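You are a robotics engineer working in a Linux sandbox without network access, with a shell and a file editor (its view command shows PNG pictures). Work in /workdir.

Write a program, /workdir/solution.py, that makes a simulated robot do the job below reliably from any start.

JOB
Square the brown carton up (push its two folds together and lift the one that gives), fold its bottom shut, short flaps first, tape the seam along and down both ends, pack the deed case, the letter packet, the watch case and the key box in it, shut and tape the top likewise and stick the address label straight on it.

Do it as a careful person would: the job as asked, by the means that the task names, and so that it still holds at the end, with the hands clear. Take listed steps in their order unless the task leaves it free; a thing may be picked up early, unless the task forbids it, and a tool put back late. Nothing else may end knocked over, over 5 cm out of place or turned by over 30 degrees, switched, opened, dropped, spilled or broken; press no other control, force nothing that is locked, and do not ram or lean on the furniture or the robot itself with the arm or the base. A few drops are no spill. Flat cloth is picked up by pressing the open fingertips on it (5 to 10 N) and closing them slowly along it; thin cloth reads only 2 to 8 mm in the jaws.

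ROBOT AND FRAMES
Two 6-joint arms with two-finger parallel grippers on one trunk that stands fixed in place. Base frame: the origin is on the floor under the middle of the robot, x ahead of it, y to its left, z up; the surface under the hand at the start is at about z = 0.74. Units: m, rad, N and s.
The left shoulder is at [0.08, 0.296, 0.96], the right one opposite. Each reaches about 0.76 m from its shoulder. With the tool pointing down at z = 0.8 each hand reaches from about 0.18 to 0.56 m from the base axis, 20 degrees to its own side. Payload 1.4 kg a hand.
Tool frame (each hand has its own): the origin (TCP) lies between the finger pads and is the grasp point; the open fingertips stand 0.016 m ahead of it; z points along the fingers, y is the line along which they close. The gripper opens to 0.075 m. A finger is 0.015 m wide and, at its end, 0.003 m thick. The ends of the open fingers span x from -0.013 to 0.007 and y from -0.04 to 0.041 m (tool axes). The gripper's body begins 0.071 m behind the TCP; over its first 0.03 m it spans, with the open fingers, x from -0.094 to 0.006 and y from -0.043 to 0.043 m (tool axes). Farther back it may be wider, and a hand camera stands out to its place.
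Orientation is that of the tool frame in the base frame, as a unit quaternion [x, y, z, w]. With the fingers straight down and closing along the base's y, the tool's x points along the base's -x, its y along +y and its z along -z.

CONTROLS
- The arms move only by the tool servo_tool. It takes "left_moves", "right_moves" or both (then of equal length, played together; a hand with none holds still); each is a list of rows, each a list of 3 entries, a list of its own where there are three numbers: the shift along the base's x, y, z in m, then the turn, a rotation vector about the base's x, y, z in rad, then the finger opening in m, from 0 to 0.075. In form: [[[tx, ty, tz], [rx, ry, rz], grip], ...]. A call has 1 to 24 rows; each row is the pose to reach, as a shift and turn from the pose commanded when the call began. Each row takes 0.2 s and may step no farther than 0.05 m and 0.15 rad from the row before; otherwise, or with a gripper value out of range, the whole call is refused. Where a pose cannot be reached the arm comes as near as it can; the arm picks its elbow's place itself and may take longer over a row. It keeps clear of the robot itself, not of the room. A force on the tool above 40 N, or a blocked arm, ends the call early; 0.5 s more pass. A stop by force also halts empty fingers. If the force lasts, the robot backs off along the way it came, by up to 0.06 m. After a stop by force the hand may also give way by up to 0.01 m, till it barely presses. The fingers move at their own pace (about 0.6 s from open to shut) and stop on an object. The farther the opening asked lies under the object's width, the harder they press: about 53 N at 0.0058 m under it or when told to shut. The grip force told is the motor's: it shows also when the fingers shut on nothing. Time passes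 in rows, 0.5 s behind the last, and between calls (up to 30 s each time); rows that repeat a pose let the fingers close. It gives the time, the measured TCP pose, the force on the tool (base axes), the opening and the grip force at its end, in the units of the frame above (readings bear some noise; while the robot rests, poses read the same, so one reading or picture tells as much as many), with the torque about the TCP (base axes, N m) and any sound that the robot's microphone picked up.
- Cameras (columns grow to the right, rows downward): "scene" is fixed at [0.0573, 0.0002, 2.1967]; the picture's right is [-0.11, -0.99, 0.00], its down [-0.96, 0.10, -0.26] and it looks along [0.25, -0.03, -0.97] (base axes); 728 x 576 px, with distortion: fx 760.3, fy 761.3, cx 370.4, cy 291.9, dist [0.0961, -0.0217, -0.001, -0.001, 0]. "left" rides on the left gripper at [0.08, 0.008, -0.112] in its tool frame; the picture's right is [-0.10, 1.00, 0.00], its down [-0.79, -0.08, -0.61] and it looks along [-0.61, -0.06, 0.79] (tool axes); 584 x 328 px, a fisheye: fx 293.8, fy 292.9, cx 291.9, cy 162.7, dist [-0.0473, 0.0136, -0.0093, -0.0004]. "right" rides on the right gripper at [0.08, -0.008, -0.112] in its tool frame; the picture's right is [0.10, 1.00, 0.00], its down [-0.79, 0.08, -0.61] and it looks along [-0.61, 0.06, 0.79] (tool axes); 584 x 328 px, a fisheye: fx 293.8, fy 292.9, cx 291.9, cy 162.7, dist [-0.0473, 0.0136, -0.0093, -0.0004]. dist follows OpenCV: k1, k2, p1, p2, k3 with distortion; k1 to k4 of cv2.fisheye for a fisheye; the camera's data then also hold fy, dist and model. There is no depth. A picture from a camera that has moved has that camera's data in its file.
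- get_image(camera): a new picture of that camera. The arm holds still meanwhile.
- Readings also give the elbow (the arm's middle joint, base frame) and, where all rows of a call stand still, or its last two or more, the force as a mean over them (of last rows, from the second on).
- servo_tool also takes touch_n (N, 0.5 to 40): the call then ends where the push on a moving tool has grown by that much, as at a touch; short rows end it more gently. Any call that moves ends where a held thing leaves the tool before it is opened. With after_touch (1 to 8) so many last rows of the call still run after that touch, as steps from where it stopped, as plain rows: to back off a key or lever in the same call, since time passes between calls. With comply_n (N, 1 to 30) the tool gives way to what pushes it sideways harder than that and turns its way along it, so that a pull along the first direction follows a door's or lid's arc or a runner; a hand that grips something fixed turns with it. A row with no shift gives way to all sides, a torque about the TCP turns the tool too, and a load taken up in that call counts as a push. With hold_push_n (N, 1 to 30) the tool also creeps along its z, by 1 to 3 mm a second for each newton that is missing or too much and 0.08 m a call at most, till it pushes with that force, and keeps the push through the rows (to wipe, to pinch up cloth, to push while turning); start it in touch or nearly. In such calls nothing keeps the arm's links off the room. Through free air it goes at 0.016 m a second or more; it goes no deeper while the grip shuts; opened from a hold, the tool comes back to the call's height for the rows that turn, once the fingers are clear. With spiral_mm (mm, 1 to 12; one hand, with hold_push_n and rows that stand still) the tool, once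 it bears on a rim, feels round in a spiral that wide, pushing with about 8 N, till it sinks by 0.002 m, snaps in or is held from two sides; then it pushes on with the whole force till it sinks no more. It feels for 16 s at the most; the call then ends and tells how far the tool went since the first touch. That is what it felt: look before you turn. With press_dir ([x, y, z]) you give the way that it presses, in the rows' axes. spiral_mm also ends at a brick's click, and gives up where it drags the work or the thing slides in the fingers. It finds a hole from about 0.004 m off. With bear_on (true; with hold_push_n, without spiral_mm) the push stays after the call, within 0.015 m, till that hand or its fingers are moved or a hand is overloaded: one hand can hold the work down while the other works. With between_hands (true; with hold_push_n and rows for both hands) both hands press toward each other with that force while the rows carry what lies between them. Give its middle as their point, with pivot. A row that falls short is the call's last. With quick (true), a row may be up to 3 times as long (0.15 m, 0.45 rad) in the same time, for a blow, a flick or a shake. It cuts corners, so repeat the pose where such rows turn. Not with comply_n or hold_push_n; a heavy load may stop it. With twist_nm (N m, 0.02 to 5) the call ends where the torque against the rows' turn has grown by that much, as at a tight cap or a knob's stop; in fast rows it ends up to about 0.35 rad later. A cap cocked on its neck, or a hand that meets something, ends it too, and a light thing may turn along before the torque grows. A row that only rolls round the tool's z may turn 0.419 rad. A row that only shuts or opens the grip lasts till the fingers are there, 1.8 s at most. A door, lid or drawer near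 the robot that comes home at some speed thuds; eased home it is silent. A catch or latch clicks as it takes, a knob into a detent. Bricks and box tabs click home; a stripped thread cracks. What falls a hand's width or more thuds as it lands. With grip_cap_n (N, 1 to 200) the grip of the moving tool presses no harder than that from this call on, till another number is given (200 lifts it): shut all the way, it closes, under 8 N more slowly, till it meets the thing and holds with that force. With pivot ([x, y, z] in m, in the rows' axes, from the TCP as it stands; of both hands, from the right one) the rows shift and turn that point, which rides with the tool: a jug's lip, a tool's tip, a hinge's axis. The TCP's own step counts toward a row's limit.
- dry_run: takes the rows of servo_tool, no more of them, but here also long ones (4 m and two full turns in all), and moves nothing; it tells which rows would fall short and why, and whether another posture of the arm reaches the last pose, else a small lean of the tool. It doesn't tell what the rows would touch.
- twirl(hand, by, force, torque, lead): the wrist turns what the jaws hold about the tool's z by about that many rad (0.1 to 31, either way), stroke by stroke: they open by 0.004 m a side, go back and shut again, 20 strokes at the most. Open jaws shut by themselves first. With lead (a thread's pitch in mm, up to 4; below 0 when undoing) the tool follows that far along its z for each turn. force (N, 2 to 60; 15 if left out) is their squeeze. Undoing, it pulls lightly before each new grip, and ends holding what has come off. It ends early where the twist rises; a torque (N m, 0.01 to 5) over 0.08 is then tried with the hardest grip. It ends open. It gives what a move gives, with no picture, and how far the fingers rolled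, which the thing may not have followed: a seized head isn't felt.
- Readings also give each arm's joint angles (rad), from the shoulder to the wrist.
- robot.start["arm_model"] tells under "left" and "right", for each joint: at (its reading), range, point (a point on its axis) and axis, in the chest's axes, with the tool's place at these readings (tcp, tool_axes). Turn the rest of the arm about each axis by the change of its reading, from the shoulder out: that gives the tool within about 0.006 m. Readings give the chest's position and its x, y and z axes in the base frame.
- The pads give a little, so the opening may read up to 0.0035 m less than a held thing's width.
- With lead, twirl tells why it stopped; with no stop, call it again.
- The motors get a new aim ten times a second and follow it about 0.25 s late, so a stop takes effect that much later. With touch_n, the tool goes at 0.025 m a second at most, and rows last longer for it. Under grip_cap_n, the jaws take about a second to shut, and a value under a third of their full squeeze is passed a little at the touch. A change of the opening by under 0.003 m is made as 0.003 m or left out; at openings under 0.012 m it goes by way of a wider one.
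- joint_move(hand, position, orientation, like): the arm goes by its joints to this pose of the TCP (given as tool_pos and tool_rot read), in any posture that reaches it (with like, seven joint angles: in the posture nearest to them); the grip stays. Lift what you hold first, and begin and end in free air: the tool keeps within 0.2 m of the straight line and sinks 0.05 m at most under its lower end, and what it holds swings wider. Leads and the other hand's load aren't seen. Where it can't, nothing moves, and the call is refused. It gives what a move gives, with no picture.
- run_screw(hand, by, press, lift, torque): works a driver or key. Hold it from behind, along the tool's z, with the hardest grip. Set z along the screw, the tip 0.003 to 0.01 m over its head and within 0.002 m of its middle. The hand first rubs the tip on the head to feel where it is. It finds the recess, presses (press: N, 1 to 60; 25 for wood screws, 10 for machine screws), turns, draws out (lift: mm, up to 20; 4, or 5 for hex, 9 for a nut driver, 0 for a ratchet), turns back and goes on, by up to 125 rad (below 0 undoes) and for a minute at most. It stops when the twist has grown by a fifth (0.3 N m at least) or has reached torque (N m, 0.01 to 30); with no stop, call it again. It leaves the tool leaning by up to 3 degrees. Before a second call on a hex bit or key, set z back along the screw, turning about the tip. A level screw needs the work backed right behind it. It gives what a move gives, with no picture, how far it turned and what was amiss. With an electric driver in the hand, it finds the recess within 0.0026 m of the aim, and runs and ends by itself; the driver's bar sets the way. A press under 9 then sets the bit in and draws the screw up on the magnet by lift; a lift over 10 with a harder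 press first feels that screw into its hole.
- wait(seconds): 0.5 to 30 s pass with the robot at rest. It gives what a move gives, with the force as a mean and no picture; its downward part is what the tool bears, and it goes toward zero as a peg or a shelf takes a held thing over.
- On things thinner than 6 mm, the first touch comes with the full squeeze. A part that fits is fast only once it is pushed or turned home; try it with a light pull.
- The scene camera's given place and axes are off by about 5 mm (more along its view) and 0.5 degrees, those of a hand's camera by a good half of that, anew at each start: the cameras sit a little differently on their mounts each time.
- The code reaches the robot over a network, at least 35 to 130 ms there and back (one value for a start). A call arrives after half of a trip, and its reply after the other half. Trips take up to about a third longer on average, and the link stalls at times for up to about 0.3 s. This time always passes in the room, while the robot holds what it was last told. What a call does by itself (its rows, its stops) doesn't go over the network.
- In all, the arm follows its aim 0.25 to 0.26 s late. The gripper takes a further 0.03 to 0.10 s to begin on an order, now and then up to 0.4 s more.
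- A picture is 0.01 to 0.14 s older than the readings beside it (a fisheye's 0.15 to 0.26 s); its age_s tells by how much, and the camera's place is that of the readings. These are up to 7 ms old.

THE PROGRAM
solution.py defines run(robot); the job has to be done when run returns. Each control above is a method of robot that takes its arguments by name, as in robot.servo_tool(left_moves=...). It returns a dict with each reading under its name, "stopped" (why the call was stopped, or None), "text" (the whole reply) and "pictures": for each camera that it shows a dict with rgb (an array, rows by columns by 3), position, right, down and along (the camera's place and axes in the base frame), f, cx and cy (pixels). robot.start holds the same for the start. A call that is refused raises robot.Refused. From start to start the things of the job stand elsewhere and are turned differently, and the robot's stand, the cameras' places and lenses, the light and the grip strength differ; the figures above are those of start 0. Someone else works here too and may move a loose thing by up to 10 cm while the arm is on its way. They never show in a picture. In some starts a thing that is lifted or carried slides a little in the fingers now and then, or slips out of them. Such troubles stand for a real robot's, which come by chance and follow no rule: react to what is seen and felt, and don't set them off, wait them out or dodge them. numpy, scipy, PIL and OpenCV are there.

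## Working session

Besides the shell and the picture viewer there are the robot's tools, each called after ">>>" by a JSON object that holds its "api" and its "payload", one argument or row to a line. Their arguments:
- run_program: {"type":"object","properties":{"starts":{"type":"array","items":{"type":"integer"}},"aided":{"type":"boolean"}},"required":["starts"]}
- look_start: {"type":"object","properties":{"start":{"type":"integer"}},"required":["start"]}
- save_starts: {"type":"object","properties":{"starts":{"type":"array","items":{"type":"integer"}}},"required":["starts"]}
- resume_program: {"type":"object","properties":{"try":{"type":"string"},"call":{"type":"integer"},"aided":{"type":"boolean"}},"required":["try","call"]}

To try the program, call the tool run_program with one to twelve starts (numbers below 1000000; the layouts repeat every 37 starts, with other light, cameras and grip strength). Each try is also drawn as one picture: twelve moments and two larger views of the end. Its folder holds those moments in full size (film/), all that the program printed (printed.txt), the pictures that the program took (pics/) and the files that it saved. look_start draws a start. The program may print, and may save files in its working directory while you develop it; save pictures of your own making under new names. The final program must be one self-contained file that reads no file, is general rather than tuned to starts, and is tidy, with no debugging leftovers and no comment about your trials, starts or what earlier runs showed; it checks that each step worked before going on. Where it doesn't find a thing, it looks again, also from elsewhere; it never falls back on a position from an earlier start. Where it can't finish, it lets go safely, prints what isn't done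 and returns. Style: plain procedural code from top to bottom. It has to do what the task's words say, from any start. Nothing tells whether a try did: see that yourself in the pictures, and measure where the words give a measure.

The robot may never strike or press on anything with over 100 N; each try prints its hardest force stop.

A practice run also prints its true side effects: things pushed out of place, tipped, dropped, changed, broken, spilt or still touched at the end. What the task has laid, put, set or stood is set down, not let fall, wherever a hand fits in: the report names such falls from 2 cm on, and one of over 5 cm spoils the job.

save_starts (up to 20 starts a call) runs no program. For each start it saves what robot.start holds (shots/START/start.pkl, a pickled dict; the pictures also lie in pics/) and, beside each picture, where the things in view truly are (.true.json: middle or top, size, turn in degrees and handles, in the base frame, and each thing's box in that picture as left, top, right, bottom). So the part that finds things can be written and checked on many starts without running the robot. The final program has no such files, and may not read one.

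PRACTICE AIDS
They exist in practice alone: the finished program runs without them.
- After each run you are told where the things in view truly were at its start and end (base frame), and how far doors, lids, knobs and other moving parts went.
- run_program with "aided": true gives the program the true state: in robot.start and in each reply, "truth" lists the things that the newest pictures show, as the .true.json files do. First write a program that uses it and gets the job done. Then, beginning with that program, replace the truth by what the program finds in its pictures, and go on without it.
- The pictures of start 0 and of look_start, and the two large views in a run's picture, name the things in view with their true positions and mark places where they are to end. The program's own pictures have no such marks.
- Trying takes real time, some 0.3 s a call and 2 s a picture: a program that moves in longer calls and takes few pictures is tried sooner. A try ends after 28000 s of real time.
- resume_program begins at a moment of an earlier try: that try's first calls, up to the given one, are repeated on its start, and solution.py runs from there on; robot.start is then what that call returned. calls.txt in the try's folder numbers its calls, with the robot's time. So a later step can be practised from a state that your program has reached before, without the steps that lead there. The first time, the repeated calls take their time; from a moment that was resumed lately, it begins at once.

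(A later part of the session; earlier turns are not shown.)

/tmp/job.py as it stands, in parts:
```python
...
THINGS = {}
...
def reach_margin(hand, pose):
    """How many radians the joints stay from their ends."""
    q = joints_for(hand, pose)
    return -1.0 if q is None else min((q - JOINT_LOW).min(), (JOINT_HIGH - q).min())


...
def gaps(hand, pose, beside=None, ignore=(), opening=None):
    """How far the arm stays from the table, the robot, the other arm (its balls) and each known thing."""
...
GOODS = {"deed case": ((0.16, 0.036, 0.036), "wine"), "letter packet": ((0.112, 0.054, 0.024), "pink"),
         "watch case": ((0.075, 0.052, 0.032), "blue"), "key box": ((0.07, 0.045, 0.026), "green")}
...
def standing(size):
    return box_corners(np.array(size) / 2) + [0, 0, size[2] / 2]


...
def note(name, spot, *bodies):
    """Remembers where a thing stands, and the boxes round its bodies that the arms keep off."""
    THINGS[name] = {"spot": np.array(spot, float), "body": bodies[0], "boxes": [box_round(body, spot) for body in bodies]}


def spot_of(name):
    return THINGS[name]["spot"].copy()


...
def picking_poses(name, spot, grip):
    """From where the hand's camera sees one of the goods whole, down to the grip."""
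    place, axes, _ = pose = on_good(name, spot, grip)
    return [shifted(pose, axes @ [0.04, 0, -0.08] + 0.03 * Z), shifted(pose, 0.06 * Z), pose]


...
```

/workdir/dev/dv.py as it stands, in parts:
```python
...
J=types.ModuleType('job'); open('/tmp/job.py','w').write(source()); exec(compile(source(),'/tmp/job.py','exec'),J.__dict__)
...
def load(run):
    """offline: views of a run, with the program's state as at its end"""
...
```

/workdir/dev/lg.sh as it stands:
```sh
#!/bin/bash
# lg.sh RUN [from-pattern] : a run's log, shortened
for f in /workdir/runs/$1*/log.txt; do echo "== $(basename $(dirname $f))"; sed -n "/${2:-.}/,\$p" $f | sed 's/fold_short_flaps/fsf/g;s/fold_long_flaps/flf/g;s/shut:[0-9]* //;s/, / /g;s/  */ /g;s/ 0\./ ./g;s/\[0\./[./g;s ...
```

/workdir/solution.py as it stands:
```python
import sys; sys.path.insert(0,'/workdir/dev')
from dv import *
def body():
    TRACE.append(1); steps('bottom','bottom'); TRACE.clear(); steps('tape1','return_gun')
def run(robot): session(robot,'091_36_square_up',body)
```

```bash
cd /workdir && dev/lg.sh 099 . 190 | sed 's/[a-z_]*:[0-9]* push_flap/pf/'
```

```text
== 099_start36
# bottom t198
 > fsf:1262 fold_short_flap:1256 r[ 1 -2 3] w0.003 t199 [-.7 -.1 .0] [-1.1 -2.5 .4] a [90.0] l[.399 .125 .872] r[.406 -.118 .874] lb 3 rb 17 bb 1 lt -1
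 > pf:1240 r[ 1 -8 0] w0.031 l[-1 6 0] w0.003 t201 [-.2 4.6 .9] [.8 -5.6 .1] a [90.3] l[.399 .129 .871] r[.408 -.114 .882] lb 5 rb 25 bb 1 lt -1
 > pf:1245 r[ 2 -3 -1] w0.031 l[-1 6 0] w0.003 t202 [-2.3 6.4 .1] [-.4 -7.3 -.7] a [90.2] l[.399 .129 .871] r[.409 -.114 .883] lb 6 rb 29 bb 1 lt -1
 > pf:1240 r[ 2 -8 0] w0.038 l[-3 5 0] w0.003 t203 [-1.0 4.6 2.7] [-.2 -5.4 2.0] a [90.0] l[.399 .128 .872] r[.412 -.115 .874] lb 3 rb 45 bb 1 lt -1
 > pf:1245 r[ 3 -2 -3] w0.038 l[-2 2 0] w0.003 t204 [.3 5.4 .4] [-1.0 -5.5 .5] a [89.4] l[.399 .127 .872] r[.415 -.116 .872] lb 2 rb 51 bb 1 lt -1
 > pf:1240 r[-6 -6 4] w0.040 l[-1 6 0] w0.003 t210 [-1.7 -6.4 -.4] [-.4 9.6 3.8] a [91.1] l[.399 .122 .872] r[.409 -.121 .872] rb 172 bb 1 ft 1
 flap right 7.4 N
 > fsf:1264 r[2 0 0] w0.041 l[-2 0 1] w0.003 t215 [-.2 .8 1.2] [2.1 1.4 .2] a [87.3] l[.398 .119 .872] r[.424 -.123 .872] rb 116 bb 1 lt -1
 > fsf:1265 r[ 2 -3 0] w0.041 l[-1 -2 0] w0.003 t217 [.2 .6 2.3] [.1 -.6 .7] a [87.3] l[.399 .118 .871] r[.415 -.125 .871] rb 116 bb 1 lt -1 ft 1
 > fsf:1268 travel:374 r[ 0 -1 2] w0.041 t220 [1.1 -1.0 .8] [.7 -.1 -.6] a [87.3] l[.399 .118 .871] r[.415 -.125 .871] rb 116 bb 1 lt -1
 > fsf:1269 r[ 2 -2 1] w0.041 t222 [.5 -.2 1.4] [.8 -.4 -.3] a [87.3] l[.399 .118 .871] r[.415 -.125 .871] rb 116 bb 1 lt -1
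 > pinch:1303 set_opening:293 r[ 1 -2 1] w0.003 t223 [.7 .8 -.8] [-.2 -1.1 .4] a [89.7] l[.399 .119 .871] r[.403 -.125 .872] rb 100 lt -1
 > fsf:1271 set_opening:293 l[-1 -1 0] w0.013 t224 [.6 .2 1.0] [.1 -.6 .0] a [87.5] l[.401 .123 .871] r[.402 -.121 .871] rb 100 lt -1
 > fsf:1272 fold_short_flap:1256 l[0 5 1] w0.014 t226 [-.5 3.4 -1.6] [.2 -1.0 .0] a [90.8] l[.4 .118 .872] r[.402 -.126 .871] lb 8 rb 100 lt -1
 > pf:1240 l[-3 8 -2] w0.031 r[2 0 2] w0.003 t228 [-2.0 7.1 -1.8] [.3 -5.0 .1] a [92.3] l[.396 .115 .875] r[.403 -.129 .874] lb 19 rb 100 bb 2 lt -1
 > pf:1245 l[-3 6 -3] w0.031 r[2 1 3] w0.003 t229 [-.1 5.8 .2] [-2.5 -4.7 -.3] a [92.3] l[.397 .116 .875] r[.406 -.128 .873] lb 21 rb 100 bb 2 lt -1
 > pf:1245 l[-3 5 -1] w0.031 r[2 1 2] w0.003 t230 [-1.6 7.8 -2.0] [3.3 -7.1 -.8] a [92.3] l[.396 .116 .875] r[.406 -.127 .873] lb 22 rb 100 bb 2 lt -1
 > pf:1240 l[-3 10 0] w0.039 r[2 0 0] w0.003 t231 [-.1 5.5 6.8] [2.5 -4.1 .9] a [92.3] l[.397 .116 .871] r[.406 -.128 .871] lb 35 rb 100 bb 1 lt -1
 > pf:1245 l[-3 7 -1] w0.039 r[1 1 1] w0.003 t232 [-.6 5.8 2.5] [2.5 -6.0 1.8] a [92.3] l[.397 .116 .871] r[.405 -.128 .871] lb 40 rb 100 bb 1 lt -1 ft 2
 > pf:1240 l[-2 7 -4] w0.041 r[ 0 -1 1] w0.003 t235 [-.8 .4 3.4] [-.4 -2.0 .7] a [90.0] l[.398 .12 .871] r[.401 -.124 .872] lb 100 rb 100 lt -1 ft 2
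 flap left 8.6 N
 > fsf:1273 r[ 0 -1 0] w0.003 t237 [-1.4 .2 3.0] [-1.3 -1.3 3.0] a [89.7] l[.404 .121 .871] r[.401 -.123 .871] lb 101 rb 100 bb 41 lt -1
 > fsf:1274 l[ 1 0 -1] w0.041 t240 [1.4 1.3 1.4] [1.1 -.1 1.3] a [87.6] l[.403 .125 .872] r[.4 -.119 .872] lb 84 rb 100 bb 41 bt 2
 > flf:1281 r[-1 0 0] w0.003 t242 [-.2 .2 -.1] [-.5 .0 .6] a [87.6] l[.4 .126 .872] r[.401 -.118 .872] lb 88 rb 100 bb 75 bt 2
 > flf:1282 set_opening:293 l[ 1 0 -1] w0.000 t243 [.5 .1 -.5] [-.5 -.7 2.1] a [87.6] l[.4 .126 .872] r[.401 -.118 .872] lb 88 rb 100 bb 75 bt 2
 > flf:1283 travel:374 l[2 2 1] w0.000 t247 [-2.0 -.3 -1.2] [-.5 -.3 1.1] a [87.6] l[.4 .126 .872] r[.401 -.118 .872] lb 88 rb 100 bb 76 bt 2
 > flf:1284 l[-1 1 1] w0.000 t248 [-1.9 1.0 .9] [.8 -1.3 .8] a [87.6] l[.402 .126 .871] r[.401 -.118 .871] lb 88 rb 100 bb 76 bt 2
 > pf:1240 l[2 1 3] w0.020 r[-2 1 -2] w0.003 t250 [-6.0 2.3 5.3] [3.8 -.6 1.2] a [88.0] l[.404 .124 .871] r[.401 -.119 .871] lb 88 rb 100 fb 22 bb 76 bt 1
 > pf:1240 l[4 0 1] w0.040 r[ 1 0 -1] w0.003 t252 [-3.6 .2 5.8] [4.7 -1.5 .4] a [88.1] l[.408 .124 .871] r[.403 -.12 .871] lb 89 rb 100 fb 50 bb 76 bt 2
 > pf:1240 l[ 2 -12 19] w0.075 r[ 6 -4 -1] w0.003 t254 [-5.0 1.8 14.3] [3.7 -.4 .7] a [87.5] l[.422 .122 .871] r[.408 -.121 .871] lb 89 rb 100 fb 63 bb 76 ft -4
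 flap left 6.0 N
 > flf:1288 r[ 6 -4 0] w0.003 t256 [-2.0 -.8 7.5] [1.0 -.1 .0] a [87.6] l[.423 .123 .871] r[.408 -.12 .873] lb 90 rb 100 fb 85 bb 46
 > flf:1291 r[0 0 0] w0.050 t258 [-.9 -.8 6.0] [-1.9 .0 .0] a [87.6] l[.423 .123 .871] r[.408 -.12 .871] lb 90 rb 100 fb 86 bb 43 lt -1
 > flf:1292 r[0 1 0] w0.050 l[2 0 0] w0.075 t262 [-1.9 1.1 7.0] [-.5 .3 7.6] a [87.6] l[.422 .123 .871] r[.407 -.12 .871] lb 90 rb 100 fb 90 bb 90
 > flf:1294 l[-1 0 -1] w0.075 r[-1 0 -1] w0.050 t263 [.4 -.4 -.5] [-.6 -.8 11.2] a [87.6] l[.422 .123 .871] r[.407 -.12 .871] lb 90 rb 100 fb 90 bb 90
 > flf:1296 l[1 2 0] w0.050 t265 [-1.6 -.6 -.3] [-.3 -.8 10.3] a [87.6] l[.422 .123 .871] r[.407 -.12 .871] lb 90 rb 100 fb 90 bb 90 lt -1
 > flf:1297 l[ 0 -4 5] w0.050 t267 [-.5 -.2 9.3] [-.1 .5 11.5] a [87.6] l[.422 .123 .871] r[.407 -.12 .871] lb 90 rb 100 fb 90 bb 90 lt -1
 > flf:1298 r[ 0 0 -1] w0.050 l[ 0 -2 3] w0.050 t270 [-.7 -.7 17.8] [-.4 .7 .0] a [87.6] l[.422 .123 .871] r[.407 -.12 .871] lb 90 rb 100 fb 90 bb 90 lt -1
 carton t270 90 [ .42 .004 -.062] .97 [ .481 .96 6.628 200. ] true ([.415 .005 .916] -93.0) lb 90 rb 100 fb 90 bb 90 lt -1
# tape1 t271
 find gun scene None err False
 find gun scene None err False
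 find gun right [ .269 -.452 .557] 1.00 err (array([-2. -2.]) 3)
 find gun right [ .276 -.453 .564] 1.00 err (array([ 5. -3.]) 3)
 grip (array([ .177 -.035 . ]) np.float64(0.9442793462109955) 1346)
 NOTE t329 heard: snap
 carton t342 90 [ .422 .006 -.042] .97 [ .476 .916 6.569 200. ] true ([.417 .007 .916] -92.0) rb 100
 share right tape 1.00
 share scene tape 1.00
 carton t350 90 [ .422 .004 -.045] .87 [ .534 .744 7.314 200. ] true ([.417 .007 .916] -92.0) lb 90 rb 100 fb 90 bb 90
 carton t355 90 [ .422 .005 -.047] .88 [ .521 .745 7.104 200. ] true ([.417 .007 .916] -92.0) lb 90 rb 100 fb 90 bb 90 lt -1
 carton t364 90 [.453 .004 .813] .95 [ .773 .765 5.934 200. ] true ([.448 .004 .916] -43.0) lb 90 rb 100 fb 90 bb 90 lt -1
 carton t369 90 [.454 .004 .814] .94 [ .778 .775 6.037 200. ] true ([.448 .004 .916] -43.0) lb 90 rb 100 fb 90 bb 90
 carton t379 90 [.459 .007 2.371] 1.00 [ .518 .485 6.187 200. ] true ([.452 .004 .916] 47.0) lb 90 rb 100 fb 90 bb 90
 carton t385 90 [.459 .007 2.368] .98 [ .671 .698 8.874 200. ] true ([.452 .004 .916] 47.0) lb 90 rb 100 fb 90 bb 90 lt -1
 carton t394 90 [ .408 -.002 3.16 ] .89 [ .448 1.076 6.301 200. ] true ([.403 -.001 .916] 91.0) lb 90 rb 100 fb 90 bb 90 lt -1
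 carton t394 90 [ .408 -.002 3.16 ] .88 [ .446 1.084 6.297 200. ] true ([.403 -.001 .916] 91.0) lb 90 rb 100 fb 90 bb 90 lt -1
 carton t398 90 [.408 .007 3.16 ] .90 [ .423 1.09 5.639 200. ] true ([.403 -.001 .916] 91.0) lb 90 rb 100 fb 90 bb 90 lt -1
 find gun scene None err False
 find gun scene None err False
 find gun right [ .275 -.451 .589] 1.00 err (array([-2. -4.]) 1)
 find gun right [ .282 -.45 .617] 1.00 err (array([ 5. -3.]) 2)
 grip (array([ .197 -.033 -. ]) np.float64(0.9578713968957872) 1353)
 NOTE t456 heard: snap
 carton t469 90 [.412 .004 3.189] .91 [ .495 .786 6.709 200. ] true ([.407 .002 .916] 93.0) lb 90 lt -1
 share right tape 1.00
 share scene tape 1.00
# turn_over t478
 carton t478 90 [.412 .006 3.197] .88 [ .464 .952 6.39 200. ] true ([.407 .002 .916] 93.0) lb 90 rb 100 fb 90 bb 90 lt -1
 carton t483 90 [.412 .01 3.195] .92 [ .448 1.015 6.002 200. ] true ([.407 .002 .916] 93.0) lb 90 rb 100 fb 90 bb 90 lt -1
 carton t494 90 [ .404 -.003 .012] .85 [ .485 .666 6.272 200. ] true None lb 90 rb 98 fb 90 bb 90 lt -1
 share right tape 1.00
 carton t497 90 [ .404 -.003 .011] .84 [ .483 .688 6.244 200. ] true None lb 90 rb 98 fb 90 bb 90 lt -1
 carton t500 90 [ .404 -.003 .015] .76 [ .557 .677 6.745 200. ] true None lb 90 rb 98 fb 90 bb 90 lt -1
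 carton t512 90 [.403 .004 .001] .93 [ .568 .631 6.995 200. ] true ([.397 .0 .748] 90.0) lb 90 rb 96 lt -1
 share right tape 1.00
# pack t516
 find deed case scene None err False
 find deed case scene [ .478 -.369 -.676] 1.00 err (array([4. 1.]) 0)
 find deed case scene [ .478 -.369 -.676] 1.00 err (array([4. 1.]) 0)
 drag right [array([ .472 -.367 .842])]
 aside deed case [ .478 -.369 -.676] [ .54 -.4 -.676]
 find deed case scene [ .539 -.396 -.686] .98 err (array([3. 2.]) 1)
 find deed case right [ .538 -.405 -.693] 1.00 err (array([ 2. -7.]) 0)
 carton t550 90 [.403 .004 . ] .91 [ .5 .681 6.775 200. ] true ([.397 .0 .748] 90.0) lb 90 bb 90 lt -1
 STOP t552 row 3 (right hand): the held thing left the tool 97 pack_one:1690 travel:374 send:220 l [-1. -5. -2.] F[.7 .8 -.6]<-[.4 -.4 .1] r* [15. 65. 40.] F[-1.4 .7 -.3]<-[-.2 -.4 -1.4]
 !! t552 pack_one a thing has slipped out of the right hand pack_one:1690 travel:374 send:231
 share scene wine .00
 find deed case scene [ .548 -.382 -.623] 1.00 err (array([4. 1.]) 0)
 find deed case right [ .546 -.392 -.627] .93 err (array([ 2. -9.]) 0)
 carton t575 90 [.402 .004 .002] .97 [ .479 .717 6.084 200. ] true ([.397 .0 .748] 90.0) lb 90 fb 90 bb 90 lt -1
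 carton t582 90 [ .402 .005 -.002] .90 [ .478 1.023 6.936 200. ] true None rb 96 fb 90 bb 90 lt -1
 find letter packet scene [.298 .426 1.321] .80 err (array([ 5. -3.]) 0)
 find letter packet left [.302 .434 1.315] .58 err (array([9. 5.]) -1)
 carton t608 90 [ .403 .004 -. ] .90 [ .521 .654 6.743 200. ] true ([.397 .0 .748] 90.0) rb 90 fb 90 bb 90
 carton t616 90 [.403 .004 .001] .87 [ .43 .668 6.091 200. ] true ([.397 .0 .748] 90.0) lb 90 fb 90 lt -1
 find watch case scene [.308 .588 1.354] 1.00 err (array([ 5. -4.]) 0)
 find watch case left [.312 .6 1.372] .88 err (array([9. 8.]) 1)
 carton t642 90 [.401 .004 .002] .93 [ .564 .619 7.104 200. ] true ([.395 .0 .748] 90.0)
 carton t651 90 [ .4 .004 -.001] .88 [ .564 .992 8.134 200. ] true ([.395 .0 .748] 90.0) lb 90 fb 90 lt -1
 find key box scene [ .405 .411 -1.177] 1.00 err (array([ 5. -3.]) 0)
 find key box left [ .408 .413 -1.188] .75 err (array([ 8. -1.]) -1)
 carton t674 90 [.4 .003 .004] .97 [ .546 .628 7.286 200. ] true None rb 90 fb 90 bb 90
 STOP t680 row 6 (left hand): the held thing left the tool 97 pack_one:1690 travel:374 send:220 l* [ -74. -140. -28.] F[.0 .9 -.1]<-[.2 .1 -1.7] r [ 1. -1. -1.] F[.2 .2 .2]<-[-.5 .3 .5]
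 NOTE t680 heard: thud
 !! t680 pack_one a thing has slipped out of the left hand pack_one:1690 travel:374 send:231
 find key box scene [ .612 .126 -.91 ] .96 err (array([ 4. -1.]) 0)
 find key box scene [ .612 .126 -.907] .96 err (array([ 4. -1.]) 0)
 drag left [array([.599 .13 .83 ])]
 aside key box [ .612 .126 -.91 ] [ .415 .375 -.514]
 find key box scene [ .611 .128 -.902] .97 err (array([ 5. -1.]) 1)
 !! t727 pack_one there is no room to take the key box pack_one:1686
 find key box scene [ .611 .128 -.906] .96 err (array([ 5. -1.]) 1)
 find key box scene [ .611 .128 -.912] .96 err (array([ 5. -1.]) 1)
 drag left [array([.598 .132 .83 ])]
 aside key box [ .611 .128 -.906] [ .415 .35 -.52 ]
 find key box scene [ .611 .128 -.914] .96 err (array([ 4. -1.]) 1)
 !! t767 pack_one there is no room to take the key box pack_one:1686
 find key box scene [ .611 .128 -.907] .95 err (array([ 4. -1.]) 1)
 find key box scene [ .611 .128 -.911] .96 err (array([ 4. -1.]) 1)
 drag left [array([.598 .133 .83 ])]
 aside key box [ .611 .128 -.907] [ .415 .35 -.518]
 find key box scene [ .604 .145 -.756] .98 err (array([ 4. -1.]) 0)
 !! t805 pack_one there is no room to take the key box pack_one:1686
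 find key box scene [ .604 .145 -.759] 1.00 err (array([ 4. -1.]) 0)
 find key box scene [ .604 .146 -.759] .98 err (array([ 4. -.]) 0)
 drag left [array([.591 .15 .83 ])]
 aside key box [ .604 .145 -.759] [ .44 .35 -.366]
 find key box scene None err False
 find key box scene None err False
 find key box left None err False
 find key box left None err False
 find key box left None err False
 find key box left None err False
 find key box left None err False
 find key box left [.587 .183 .803] .65 err (array([25. -.]) -2)
 !! t867 pack_one there is no room to take the key box pack_one:1686
 find key box scene None err False
 find key box scene None err False
 find key box left None err False
 find key box left None err False
 find key box left None err False
 find key box left None err False
 find key box left None err False
 find key box left None err False
 find key box right None err False
 find key box right None err False
 find key box right None err False
 find key box right None err False
 find key box right None err False
 !! t920 pack_one the key box is not to be found pack_one:1681 locate:880
FAILED t920 Trouble('the key box is not to be found') body:4 steps:243 pack:1697 pack_one:1681 locate:880
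end C [.313 .0 .792] yaw 90.0 tilt 90 | I [.395 .0 .748] | babo 90 | ribo 90 | riwa 88
```

```bash
cd /workdir && ls runs/099_start36/film; python dev/sheet.py 099 film/ 2 0.9 - 8,9,10,11
```

```text
00_196s.png
01_230s.png
02_311s.png
03_398s.png
04_483s.png
05_575s.png
06_616s.png
07_692s.png
08_734s.png
09_805s.png
10_875s.png
11_920s.png
/workdir/runs/099_start36 4 (1152, 720)
```

View /workdir/v/a.png

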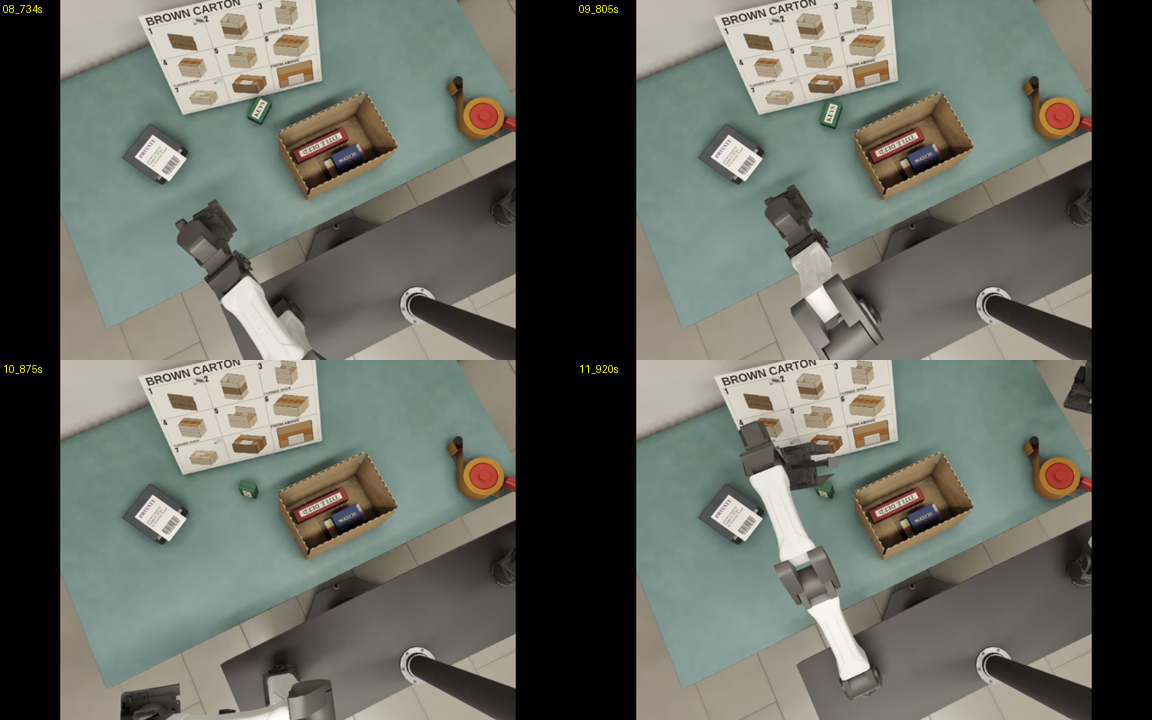

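```bash
cd /workdir && cat > dev/gmap.py <<'E'
import sys;sys.path.insert(0,'/workdir/dev')
from dv import *
import itertools
V,_=load('099_start36'); n='key box'; size=J.GOODS[n][0]
print({k:t['spot'] for k,t in J.THINGS.items()})
J.note(n,[.612,.126,-.91],J.standing(size))
names=['table','plate']+[k for k,t in J.THINGS.items() if k!=n for b in t['boxes']]
for g in [(0,t,-.003) for t in (.45,.7,.95,1.15)]:
    for p in J.picking_poses(n,J.spot_of(n),g):
        G=J.gaps(L,p,None,[n],.075); print(g,'%.2f'%J.reach_margin(L,p),[(a,round(float(b),3)) for a,b in zip(names,G) if b<.02])
E
python dev/gmap.py
```

```text
{'poster': array([0.732, 0.088, 0.   ]), 'carton': array([0.4  , 0.003, 0.004]), 'feeder': array([0.582, 0.427, 0.507]), 'gun': array([ 0.282, -0.45 ,  0.617]), 'key box': array([0.587, 0.183, 0.803])}
(0, 0.45, -0.003) 0.75 []
(0, 0.45, -0.003) 0.30 [('poster', -0.012), ('poster', -0.004)]
(0, 0.45, -0.003) 0.44 [('table', 0.008), ('poster', -0.032), ('poster', -0.004)]
(0, 0.7, -0.003) 1.04 []
(0, 0.7, -0.003) 0.88 [('poster', -0.013), ('poster', 0.012)]
(0, 0.7, -0.003) 0.93 [('table', 0.007), ('poster', -0.025), ('poster', 0.012)]
(0, 0.95, -0.003) 0.84 []
(0, 0.95, -0.003) 0.94 [('poster', -0.014)]
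(0, 0.95, -0.003) 0.94 [('table', -0.012), ('poster', -0.019)]
(0, 1.15, -0.003) 0.70 [('table', -0.019)]
(0, 1.15, -0.003) 0.83 [('table', 0.015), ('poster', -0.015)]
(0, 1.15, -0.003) 0.83 [('table', -0.045), ('poster', -0.017)]
```

```bash
cd /workdir && wc -l dev/src/*.py && cat dev/src/a_core.py
```

```text
  297 dev/src/a_core.py
  124 dev/src/b_route.py
  208 dev/src/c_see.py
  354 dev/src/d_things.py
  196 dev/src/e_carton.py
  163 dev/src/f_flaps.py
  182 dev/src/g_tape.py
  173 dev/src/h_goods.py
   91 dev/src/i_label.py
  118 dev/src/j_run.py
 1906 total
"""Squares up the brown carton, tapes its bottom, packs it, tapes its top and labels it."""
import itertools
import re

import cv2
import numpy as np
from scipy.spatial.transform import Rotation

HANDS = ("left", "right")
SIDE = {"left": 1, "right": -1}
X, Y, Z = np.eye(3)
DOWN = np.diag([-1.0, 1.0, -1.0])
TABLE = 0.74
OPEN = 0.075
TIP = np.array([-0.003, 0.0, 0.016])

JOINT_LOW = np.array([-2.583, -1.536, 0.35, -1.536, 0.035, -2.059])
JOINT_HIGH = np.array([3.019, 2.059, 3.054, 1.536, 3.107, 2.059])
STIFFNESS = np.array([290.0, 290.0, 290.0, 12.0, 13.5, 10.0])
MOUNTING_PLATE = (np.array([0.05, 0.0, 0.861]), np.eye(3), np.array([0.121, 0.425, 0.031]))

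STATE = {}
ARM = {}
THINGS = {}


class Trouble(Exception):
    """A step did not work."""


class Slip(Trouble):
    """A thing has left the fingers."""


# ---------------------------------------------------------------- geometry

def unit(v):
    v = np.asarray(v, float)
    return v / np.linalg.norm(v, axis=-1, keepdims=True)


def rot(vector):
    return cv2.Rodrigues(np.asarray(vector, float))[0]


def rotvec(matrix):
    return Rotation.from_matrix(matrix).as_rotvec()


def yawed(angle):
    return rot([0, 0, angle])


def wrap(angle, period=2 * np.pi):
    return (angle + period / 2) % period - period / 2


def axes_from(z, x):
    """Axes with this z, and with x as near to the given one as may be."""
    z = unit(z)
    x = unit(x - z * np.dot(x, z))
    return np.column_stack([x, np.cross(z, x), z])


def apart(one, other):
    """How much two spots (x, y, turn) differ, in metres."""
    return np.linalg.norm((one - other) * [1, 1, 0.15])


def box_corners(half):
    return np.array([[i, j, k] for i in (-1, 1) for j in (-1, 1) for k in (-1, 1)]) * half


def box_gap(centres, radii, box):
    """How far some balls stay from a box (middle, axes, half sizes)."""
    out = np.abs((centres - box[0]) @ box[1]) - box[2]
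    return (np.linalg.norm(np.maximum(out, 0), axis=1) + np.minimum(out.max(1), 0) - radii).min()


# ---------------------------------------------------------------- the arms' build

def chain(hand, q):
    """Tool position, tool axes, and a point on and the axis of each joint."""
    s = SIDE[hand]
    axes = np.array([[0, 0, -s], Y, Y, Y, [-s, 0, 0], Y], float)
    links = np.array([[0.06, 0.3 * s, 0.92], [0.02, 0, 0.04], [0, 0, 0.264], [-0.06, 0, 0.245], [0, 0, 0.074],
                      [0, 0, 0]])
    place, turn, points = np.zeros(3), np.eye(3), np.zeros((6, 3))
    for i in range(6):
        place = points[i] = place + turn @ links[i]
        turn = turn @ rot(axes[i] * q[i])
        axes[i] = turn @ axes[i]
    return place + turn @ [0.044, -0.1663 * s, 0], turn @ [[1, 0, 0], [0, 0, -s], [0, s, 0]], points, axes


def joints_for(hand, pose):
    """The joint angles that give a tool pose; None where it is too far off."""
    s = SIDE[hand]
    wrist = pose[0] - pose[1] @ [0.044, 0, 0.1663] - [0.06, 0.3 * s, 0.96]
    swing = np.arctan2(wrist[1], wrist[0])
    local = yawed(-swing) @ pose[1]
    pitch = np.arctan2(local[0, 2], local[2, 2]) % (2 * np.pi)
    out = np.hypot(wrist[0], wrist[1]) - 0.02 - 0.074 * np.sin(pitch)
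    up = wrist[2] - 0.074 * np.cos(pitch)
    upper, lower = 0.264, np.hypot(0.06, 0.245)
    cosine = (out ** 2 + up ** 2 - upper ** 2 - lower ** 2) / (2 * upper * lower)
    if abs(cosine) > 1:
        return None
    bend = np.arccos(cosine)
    shoulder = np.arctan2(out, up) - np.arctan2(lower * np.sin(bend), upper + lower * cosine)
    elbow = bend + np.arctan2(0.06, 0.245)
    return np.array([-s * swing, shoulder, elbow, wrap(pitch - shoulder - elbow),
                     np.arccos(np.clip(-s * local[1, 2], -1, 1)), np.arctan2(-s * local[1, 0], local[1, 1])])


def reach_margin(hand, pose):
    """How many radians the joints stay from their ends."""
    q = joints_for(hand, pose)
    return -1.0 if q is None else min((q - JOINT_LOW).min(), (JOINT_HIGH - q).min())


def hand_balls(opening):
    """Balls (x, y, z, radius) round fingers, gripper and camera; the first six are the fingers' ends."""
    half = opening / 2
    finger = [(-0.003, half + 0.002, 0.009, 0.007), (-0.008, half + 0.004, -0.008, 0.012),
              (-0.018, half + 0.006, -0.028, 0.018), (-0.012, half + 0.01, -0.055, 0.018),
              (-0.044, half + 0.01, -0.052, 0.02), (-0.076, half + 0.01, -0.058, 0.018),
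              (-0.012, 0.025, -0.086, 0.022), (-0.044, 0.025, -0.086, 0.022), (-0.076, 0.025, -0.086, 0.022)]
    balls = [(x, s * y, z, r) for x, y, z, r in finger for s in (-1, 1)]
    balls += [(-0.044, 0, z, 0.034) for z in (-0.115, -0.14, -0.166)]
    return np.array(balls + [(0.04, 0, -0.115, 0.018), (0.085, 0, -0.122, 0.03)])


def arm_balls(hand, pose, opening):
    """Centres and radii of balls round the hand, what it holds, the wrist and the arm."""
    balls = np.vstack([hand_balls(opening), ARM[hand]["held balls"]])
    centres, radii = pose[0] + balls[:, :3] @ pose[1].T, balls[:, 3]
    q = joints_for(hand, pose)
    if q is None:
        return centres, radii
    _, _, points, axes = chain(hand, q)
    motor = points[4] + np.outer([0.03, 0.068], axes[4] * SIDE[hand])
    links = [np.linspace(points[1], points[2], 5)[1:4], np.linspace(points[2], points[3], 6)]
    return np.vstack([centres, motor, *links]), np.r_[radii, 0.04, 0.04, [0.045] * 3, 0.05, [0.04] * 4, 0.045]


def arms_gap(one, other):
    return (np.linalg.norm(one[0][:, None] - other[0], axis=2) - one[1][:, None] - other[1]).min()


def joint_torques(hand, q, loads):
    """What outer forces (point in the tool's frame, force) do at the joints."""
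    place, turn, points, axes = chain(hand, q)
    return sum(((axes * np.cross(place + turn @ at - points, force)).sum(1) for at, force in loads), np.zeros(6))


# ---------------------------------------------------------------- moving
# A pose is (position, axes) or (position, axes, push): where the tool truly is to be, and with
# what force it is to bear on the work there. The soft joints are commanded beyond it to match.

def read_joints(hand):
    return np.array(STATE["reply"][hand + "_joint angles"])[[0, 1, 3, 4, 5, 6]]


def read_pose(hand):
    reply = STATE["reply"]
    return np.array(reply[hand + "_tool_pos"], float), Rotation.from_quat(reply[hand + "_tool_rot"]).as_matrix()


def true_pose(hand):
    place, turn, _, _ = chain(hand, read_joints(hand) + ARM[hand]["offset"])
    return place + ARM[hand]["shift"], turn


def opening_of(hand):
    return STATE["reply"][hand + "_gripper_width"]


def begin(robot):
    STATE.update({"robot": robot, "reply": robot.start, "table": {}, "table edges": np.array([[0.15, -0.85], [1.1, 0.85]])})
    THINGS.clear()
    for hand in HANDS:
        ARM[hand] = {"sent": read_pose(hand), "aim": read_pose(hand), "opening": min(OPEN, opening_of(hand)),
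                     "offset": np.zeros(6), "shift": np.zeros(3), "mount": np.zeros(6), "felt": 0.0}
        carry_nothing(hand)


def carry_nothing(hand):
    ARM[hand].update({"good": None, "weight": [], "point": TIP, "held balls": np.zeros((0, 4))})


def command_for(hand, pose):
    arm = ARM[hand]
    q = joints_for(hand, (pose[0] - arm["shift"], pose[1]))
    if q is None:
        raise Trouble("a place is out of the %s arm's reach" % hand)
    loads = arm["weight"] + [(arm["point"], -np.asarray(push, float)) for push in pose[2:]]
    q = q - arm["offset"] - joint_torques(hand, q, loads) / STIFFNESS
    return chain(hand, np.clip(q, JOINT_LOW + 0.01, JOINT_HIGH - 0.01))[:2]


def between(a, b, count):
    """Poses in even steps from a (left out) to b."""
    turn = rotvec(b[1] @ a[1].T)
    pushes = [np.asarray(pose[2], float) if len(pose) > 2 else np.zeros(3) for pose in (a, b)]
    return [(a[0] + (b[0] - a[0]) * t, rot(turn * t) @ a[1], pushes[0] + (pushes[1] - pushes[0]) * t)
            for t in np.arange(1, count + 1) / count]


def steps_between(a, b, step, turn):
    return max(1, int(np.ceil(max(np.linalg.norm(b[0] - a[0]) / step, np.linalg.norm(rotvec(b[1] @ a[1].T)) / turn))))


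def send(rows, options):
    """One call of the servo with rows (position, axes, opening). Tells how many of them are done."""
    moves, count = {}, len(next(iter(rows.values())))
    for hand in rows:
        place, axes = ARM[hand]["sent"]
        moves[hand + "_moves"] = [[(row[0] - place).tolist(), rotvec(row[1] @ axes.T).tolist(), float(row[2])] for row in rows[hand]]
    reply = STATE["reply"] = STATE["robot"].servo_tool(**moves, **options)
    STATE["tape heard"] = STATE.get("tape heard") or "heard: rip" in reply["text"]
    short = [hand for hand in rows if re.search(r"%s hand out of reach.*\b%d\b[ :]" % (hand, count), reply["text"])]
    stop = re.search(r"row (\d+) \((left|right)", reply["stopped"] or "")
    count = int(stop[1]) if stop else count
    for hand in rows:
        ARM[hand].update(sent=rows[hand][count - 1][:2], opening=rows[hand][count - 1][2], aim=true_pose(hand))
    for hand in rows if reply["stopped"] else short:
        ARM[hand]["sent"] = read_pose(hand)
    if stop and "left the tool" in reply["stopped"]:
        if ARM[stop[2]]["opening"] < 0.002:
            raise Slip("a thing has slipped out of the %s hand" % stop[2])
        return count - 1
    if reply["stopped"] or short:
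        raise Trouble(reply["stopped"] or "the %s arm fell short" % short[0])
    return count


def play(paths, jaws=(), **options):
    """Runs lists of poses, one list a hand, side by side, while the jaws named go evenly to new openings."""
    rows, last = {hand: [] for hand in paths}, {hand: ARM[hand]["sent"] for hand in paths}
    for i in range(max(map(len, paths.values()))):
        ahead = {hand: command_for(hand, path[min(i, len(path) - 1)]) for hand, path in paths.items()}
        count = max(steps_between(last[hand], ahead[hand], 0.048, 0.147) for hand in paths)
        for hand in paths:
            rows[hand] += between(last[hand], ahead[hand], count)
        last = ahead
    for hand, poses in rows.items():
        openings = np.linspace(ARM[hand]["opening"], dict(jaws).get(hand, ARM[hand]["opening"]), len(poses) + 1)[1:]
        rows[hand] = [(*pose[:2], opening) for pose, opening in zip(poses, openings)]
    while any(rows.values()):
        lead = max(steps_between(ARM[hand]["sent"], rest[0], 0.0481, 0.1471) for hand, rest in rows.items())
        rows = {hand: [(*pose[:2], rest[0][2]) for pose in between(ARM[hand]["sent"], rest[0][:2], lead)] + rest[1:]
                for hand, rest in rows.items()}
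        total = max(map(len, rows.values()))
        done = send({hand: rest[:int(np.ceil(total / np.ceil(total / 24)))] for hand, rest in rows.items()}, options)
        rows = {hand: rest[done:] for hand, rest in rows.items()}
    for hand, path in paths.items():
        ARM[hand]["aim"] = path[-1]


def lines(ways, step, turn):
    paths, last = {hand: [] for hand in ways}, {hand: ARM[hand]["aim"] for hand in ways}
    for i in range(max(map(len, ways.values()))):
        ahead = {hand: way[min(i, len(way) - 1)] for hand, way in ways.items()}
        count = max(steps_between(last[hand], ahead[hand], step, turn) for hand in ways)
        for hand in ways:
            paths[hand] += between(last[hand], ahead[hand], count)
        last = ahead
    return paths


def move(ways, step=0.03, turn=0.12, **options):
    """Goes in straight lines through the given poses, the hands in step."""
    play(lines(ways, step, turn), **options)


def together(poses):
    return {hand: [both[hand] for both in poses] for hand in poses[0]}


def shifted(pose, by, push=(0, 0, 0)):
    return pose[0] + by, pose[1], np.asarray(push, float)


def tip_pose(point, axes, push=(0, 0, 0)):
    """The tool pose that has the fingertips at a point."""
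    return point - axes @ TIP, axes, np.asarray(push, float)


def set_opening(hands, opening, **options):
    for hand in hands:
        ARM[hand]["opening"] = opening
    play({hand: [ARM[hand]["aim"]] for hand in hands}, **options)


def pause(seconds=0.5):
    STATE["reply"] = STATE["robot"].wait(seconds=seconds)
```

```bash
cd /workdir && cat dev/src/b_route.py
```

```text
# ---------------------------------------------------------------- finding a free way

def other_hand(hand):
    return HANDS[1 - HANDS.index(hand)]


def gaps(hand, pose, beside=None, ignore=(), opening=None):
    """How far the arm stays from the table, the robot, the other arm (its balls) and each known thing."""
    centres, radii = balls = arm_balls(hand, pose, ARM[hand]["opening"] if opening is None else opening)
    found = [(centres[:, 2] - radii).min() - TABLE, box_gap(centres, radii, MOUNTING_PLATE) - 0.005]
    found += [box_gap(centres, radii, box) for name, thing in THINGS.items() if name not in ignore
              for box in thing["boxes"]]
    return np.array(found + ([arms_gap(balls, beside) - 0.01] if beside else []))


def room(hand, poses, opening, ignore=("carton",)):
    """How freely the arm takes some poses: the least of its gaps and of its joints' margins."""
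    least = min(0.12 * reach_margin(hand, pose) for pose in poses)
    if least < 0.005:
        return least - 0.1
    for pose in poses:
        found = gaps(hand, pose, None, ignore, opening)
        least = min(least, found[1:].min(), 3 * found[0] + 0.025)
    return least


def balls_now(hand):
    return arm_balls(hand, ARM[hand]["aim"], ARM[hand]["opening"])


def swing(hand, a, b, pace):
    """Poses along which the joints go evenly from one set of angles to another."""
    coarse = [chain(hand, q)[:2] for q in np.linspace(a, b, 7)]
    count = sum(steps_between(p, r, 0.004 * pace, 0.0135 * pace) for p, r in zip(coarse, coarse[1:]))
    return [chain(hand, q)[:2] for q in np.linspace(a, b, count // 10 + 2)[1:]]


def route(hand, goal, beside, pace):
    """A way that keeps clear of everything, through up to two halts; None if there is none."""
    start = ARM[hand]["aim"]
    first, last = joints_for(hand, start), joints_for(hand, goal)
    if last is None or arms_gap(arm_balls(hand, goal, ARM[hand]["opening"]), beside) < 0.005:
        return None
    needed = np.minimum(np.minimum(gaps(hand, start, beside), gaps(hand, goal, beside)) - 0.003, 0.022)
    random = np.random.default_rng(0)
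    ways = [[]]
    for spread in np.linspace(0.15, 0.9, 150):
        shares = np.sort(random.uniform(0, 1, random.integers(1, 3)))
        halts = [first + (last - first) * t + random.normal(0, spread, 6) * [0.6, 0.6, 0.6, 1, 1, 1] - [0, 0.2, 0.1, 0, 0, 0]
                 for t in shares]
        ways.append([np.clip(q, JOINT_LOW + 0.15, JOINT_HIGH - 0.15) for q in halts])
    ways = sorted(([first, *halts, last] for halts in ways), key=lambda w: np.linalg.norm(np.diff(w, axis=0), axis=1).sum())
    for way in ways:
        path = [pose for a, b in zip(way, way[1:]) for pose in swing(hand, a, b, pace)]
        if all((gaps(hand, pose, beside) >= needed).all() and reach_margin(hand, pose) > -0.02 for pose in path):
            return path
    return None


def travel(goals, pace=1.0):
    """Takes hands through free air to poses: at once where that is safe, else one after the other."""
    for order in (list(goals), list(goals)[::-1]):
        balls, paths = {hand: balls_now(hand) for hand in HANDS}, {}
        for hand in order:
            paths[hand] = route(hand, goals[hand], balls[other_hand(hand)], pace)
            balls[hand] = arm_balls(hand, goals[hand], ARM[hand]["opening"])
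        if all(paths.values()):
            break
    else:
        raise Trouble("there is no free way for the arm")
    at_once = len(paths) == 2 and all(
        arms_gap(*(arm_balls(hand, path[min(i, len(path) - 1)], OPEN) for hand, path in paths.items())) > 0.03
        for i in range(max(map(len, paths.values()))))
    for group in [paths] if at_once else [{hand: path} for hand, path in paths.items()]:
        play(group)


def park_pose(hand):
    return chain(hand, [-1.2, -0.25, 1.9, 1.2, 1.57, 0])[:2]


def park(hands=HANDS):
    travel({hand: park_pose(hand) for hand in hands})


def feel_table(poses):
    """Lowers hands to poses in which the fingertips should just touch the table, and on till they do.
    Notes for each how much higher than thought the table is."""
    heights, depth = {hand: np.inf for hand in poses}, -0.006
    while heights:
        if depth > 0.02:
            raise Trouble("the table is not to be felt")
        move({hand: [shifted(poses[hand], -depth * Z)] * 2 for hand in heights}, 0.008)
        for hand, before in list(heights.items()):
            place, axes = true_pose(hand)
            heights[hand] = (place + axes @ TIP - poses[hand][0] - poses[hand][1] @ TIP)[2]
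            if before - heights[hand] < 0.001:
                ARM[hand]["felt"] += heights.pop(hand)
        depth += 0.004


def withdraw(hands):
    """Takes empty hands off the work, back along their fingers."""
    for hand in hands:
        if len(ARM[hand]["held balls"]) and opening_of(hand) > 0.012:
            continue
        carry_nothing(hand)
        pose = ARM[hand]["aim"] = true_pose(hand)
        set_opening([hand], min(OPEN, opening_of(hand) + 0.02), grip_cap_n=200)
        ends = [shifted(pose, length * unit(0.5 * Z - pose[1] @ Z)) for length in (0.1, 0.06, 0.03)]
        for end in [end for end in ends if reach_margin(hand, end) > 0 and gaps(hand, end)[1] > 0][:1]:
            move({hand: [end]}, 0.015)


def persist(step, *arguments, free=HANDS, tries=4):
    """Runs a step, and after a trouble runs it again from its beginning."""
    for _ in range(tries - 1):
        try:
            return step(*arguments)
        except Trouble:
            withdraw(free)
    return step(*arguments)
```

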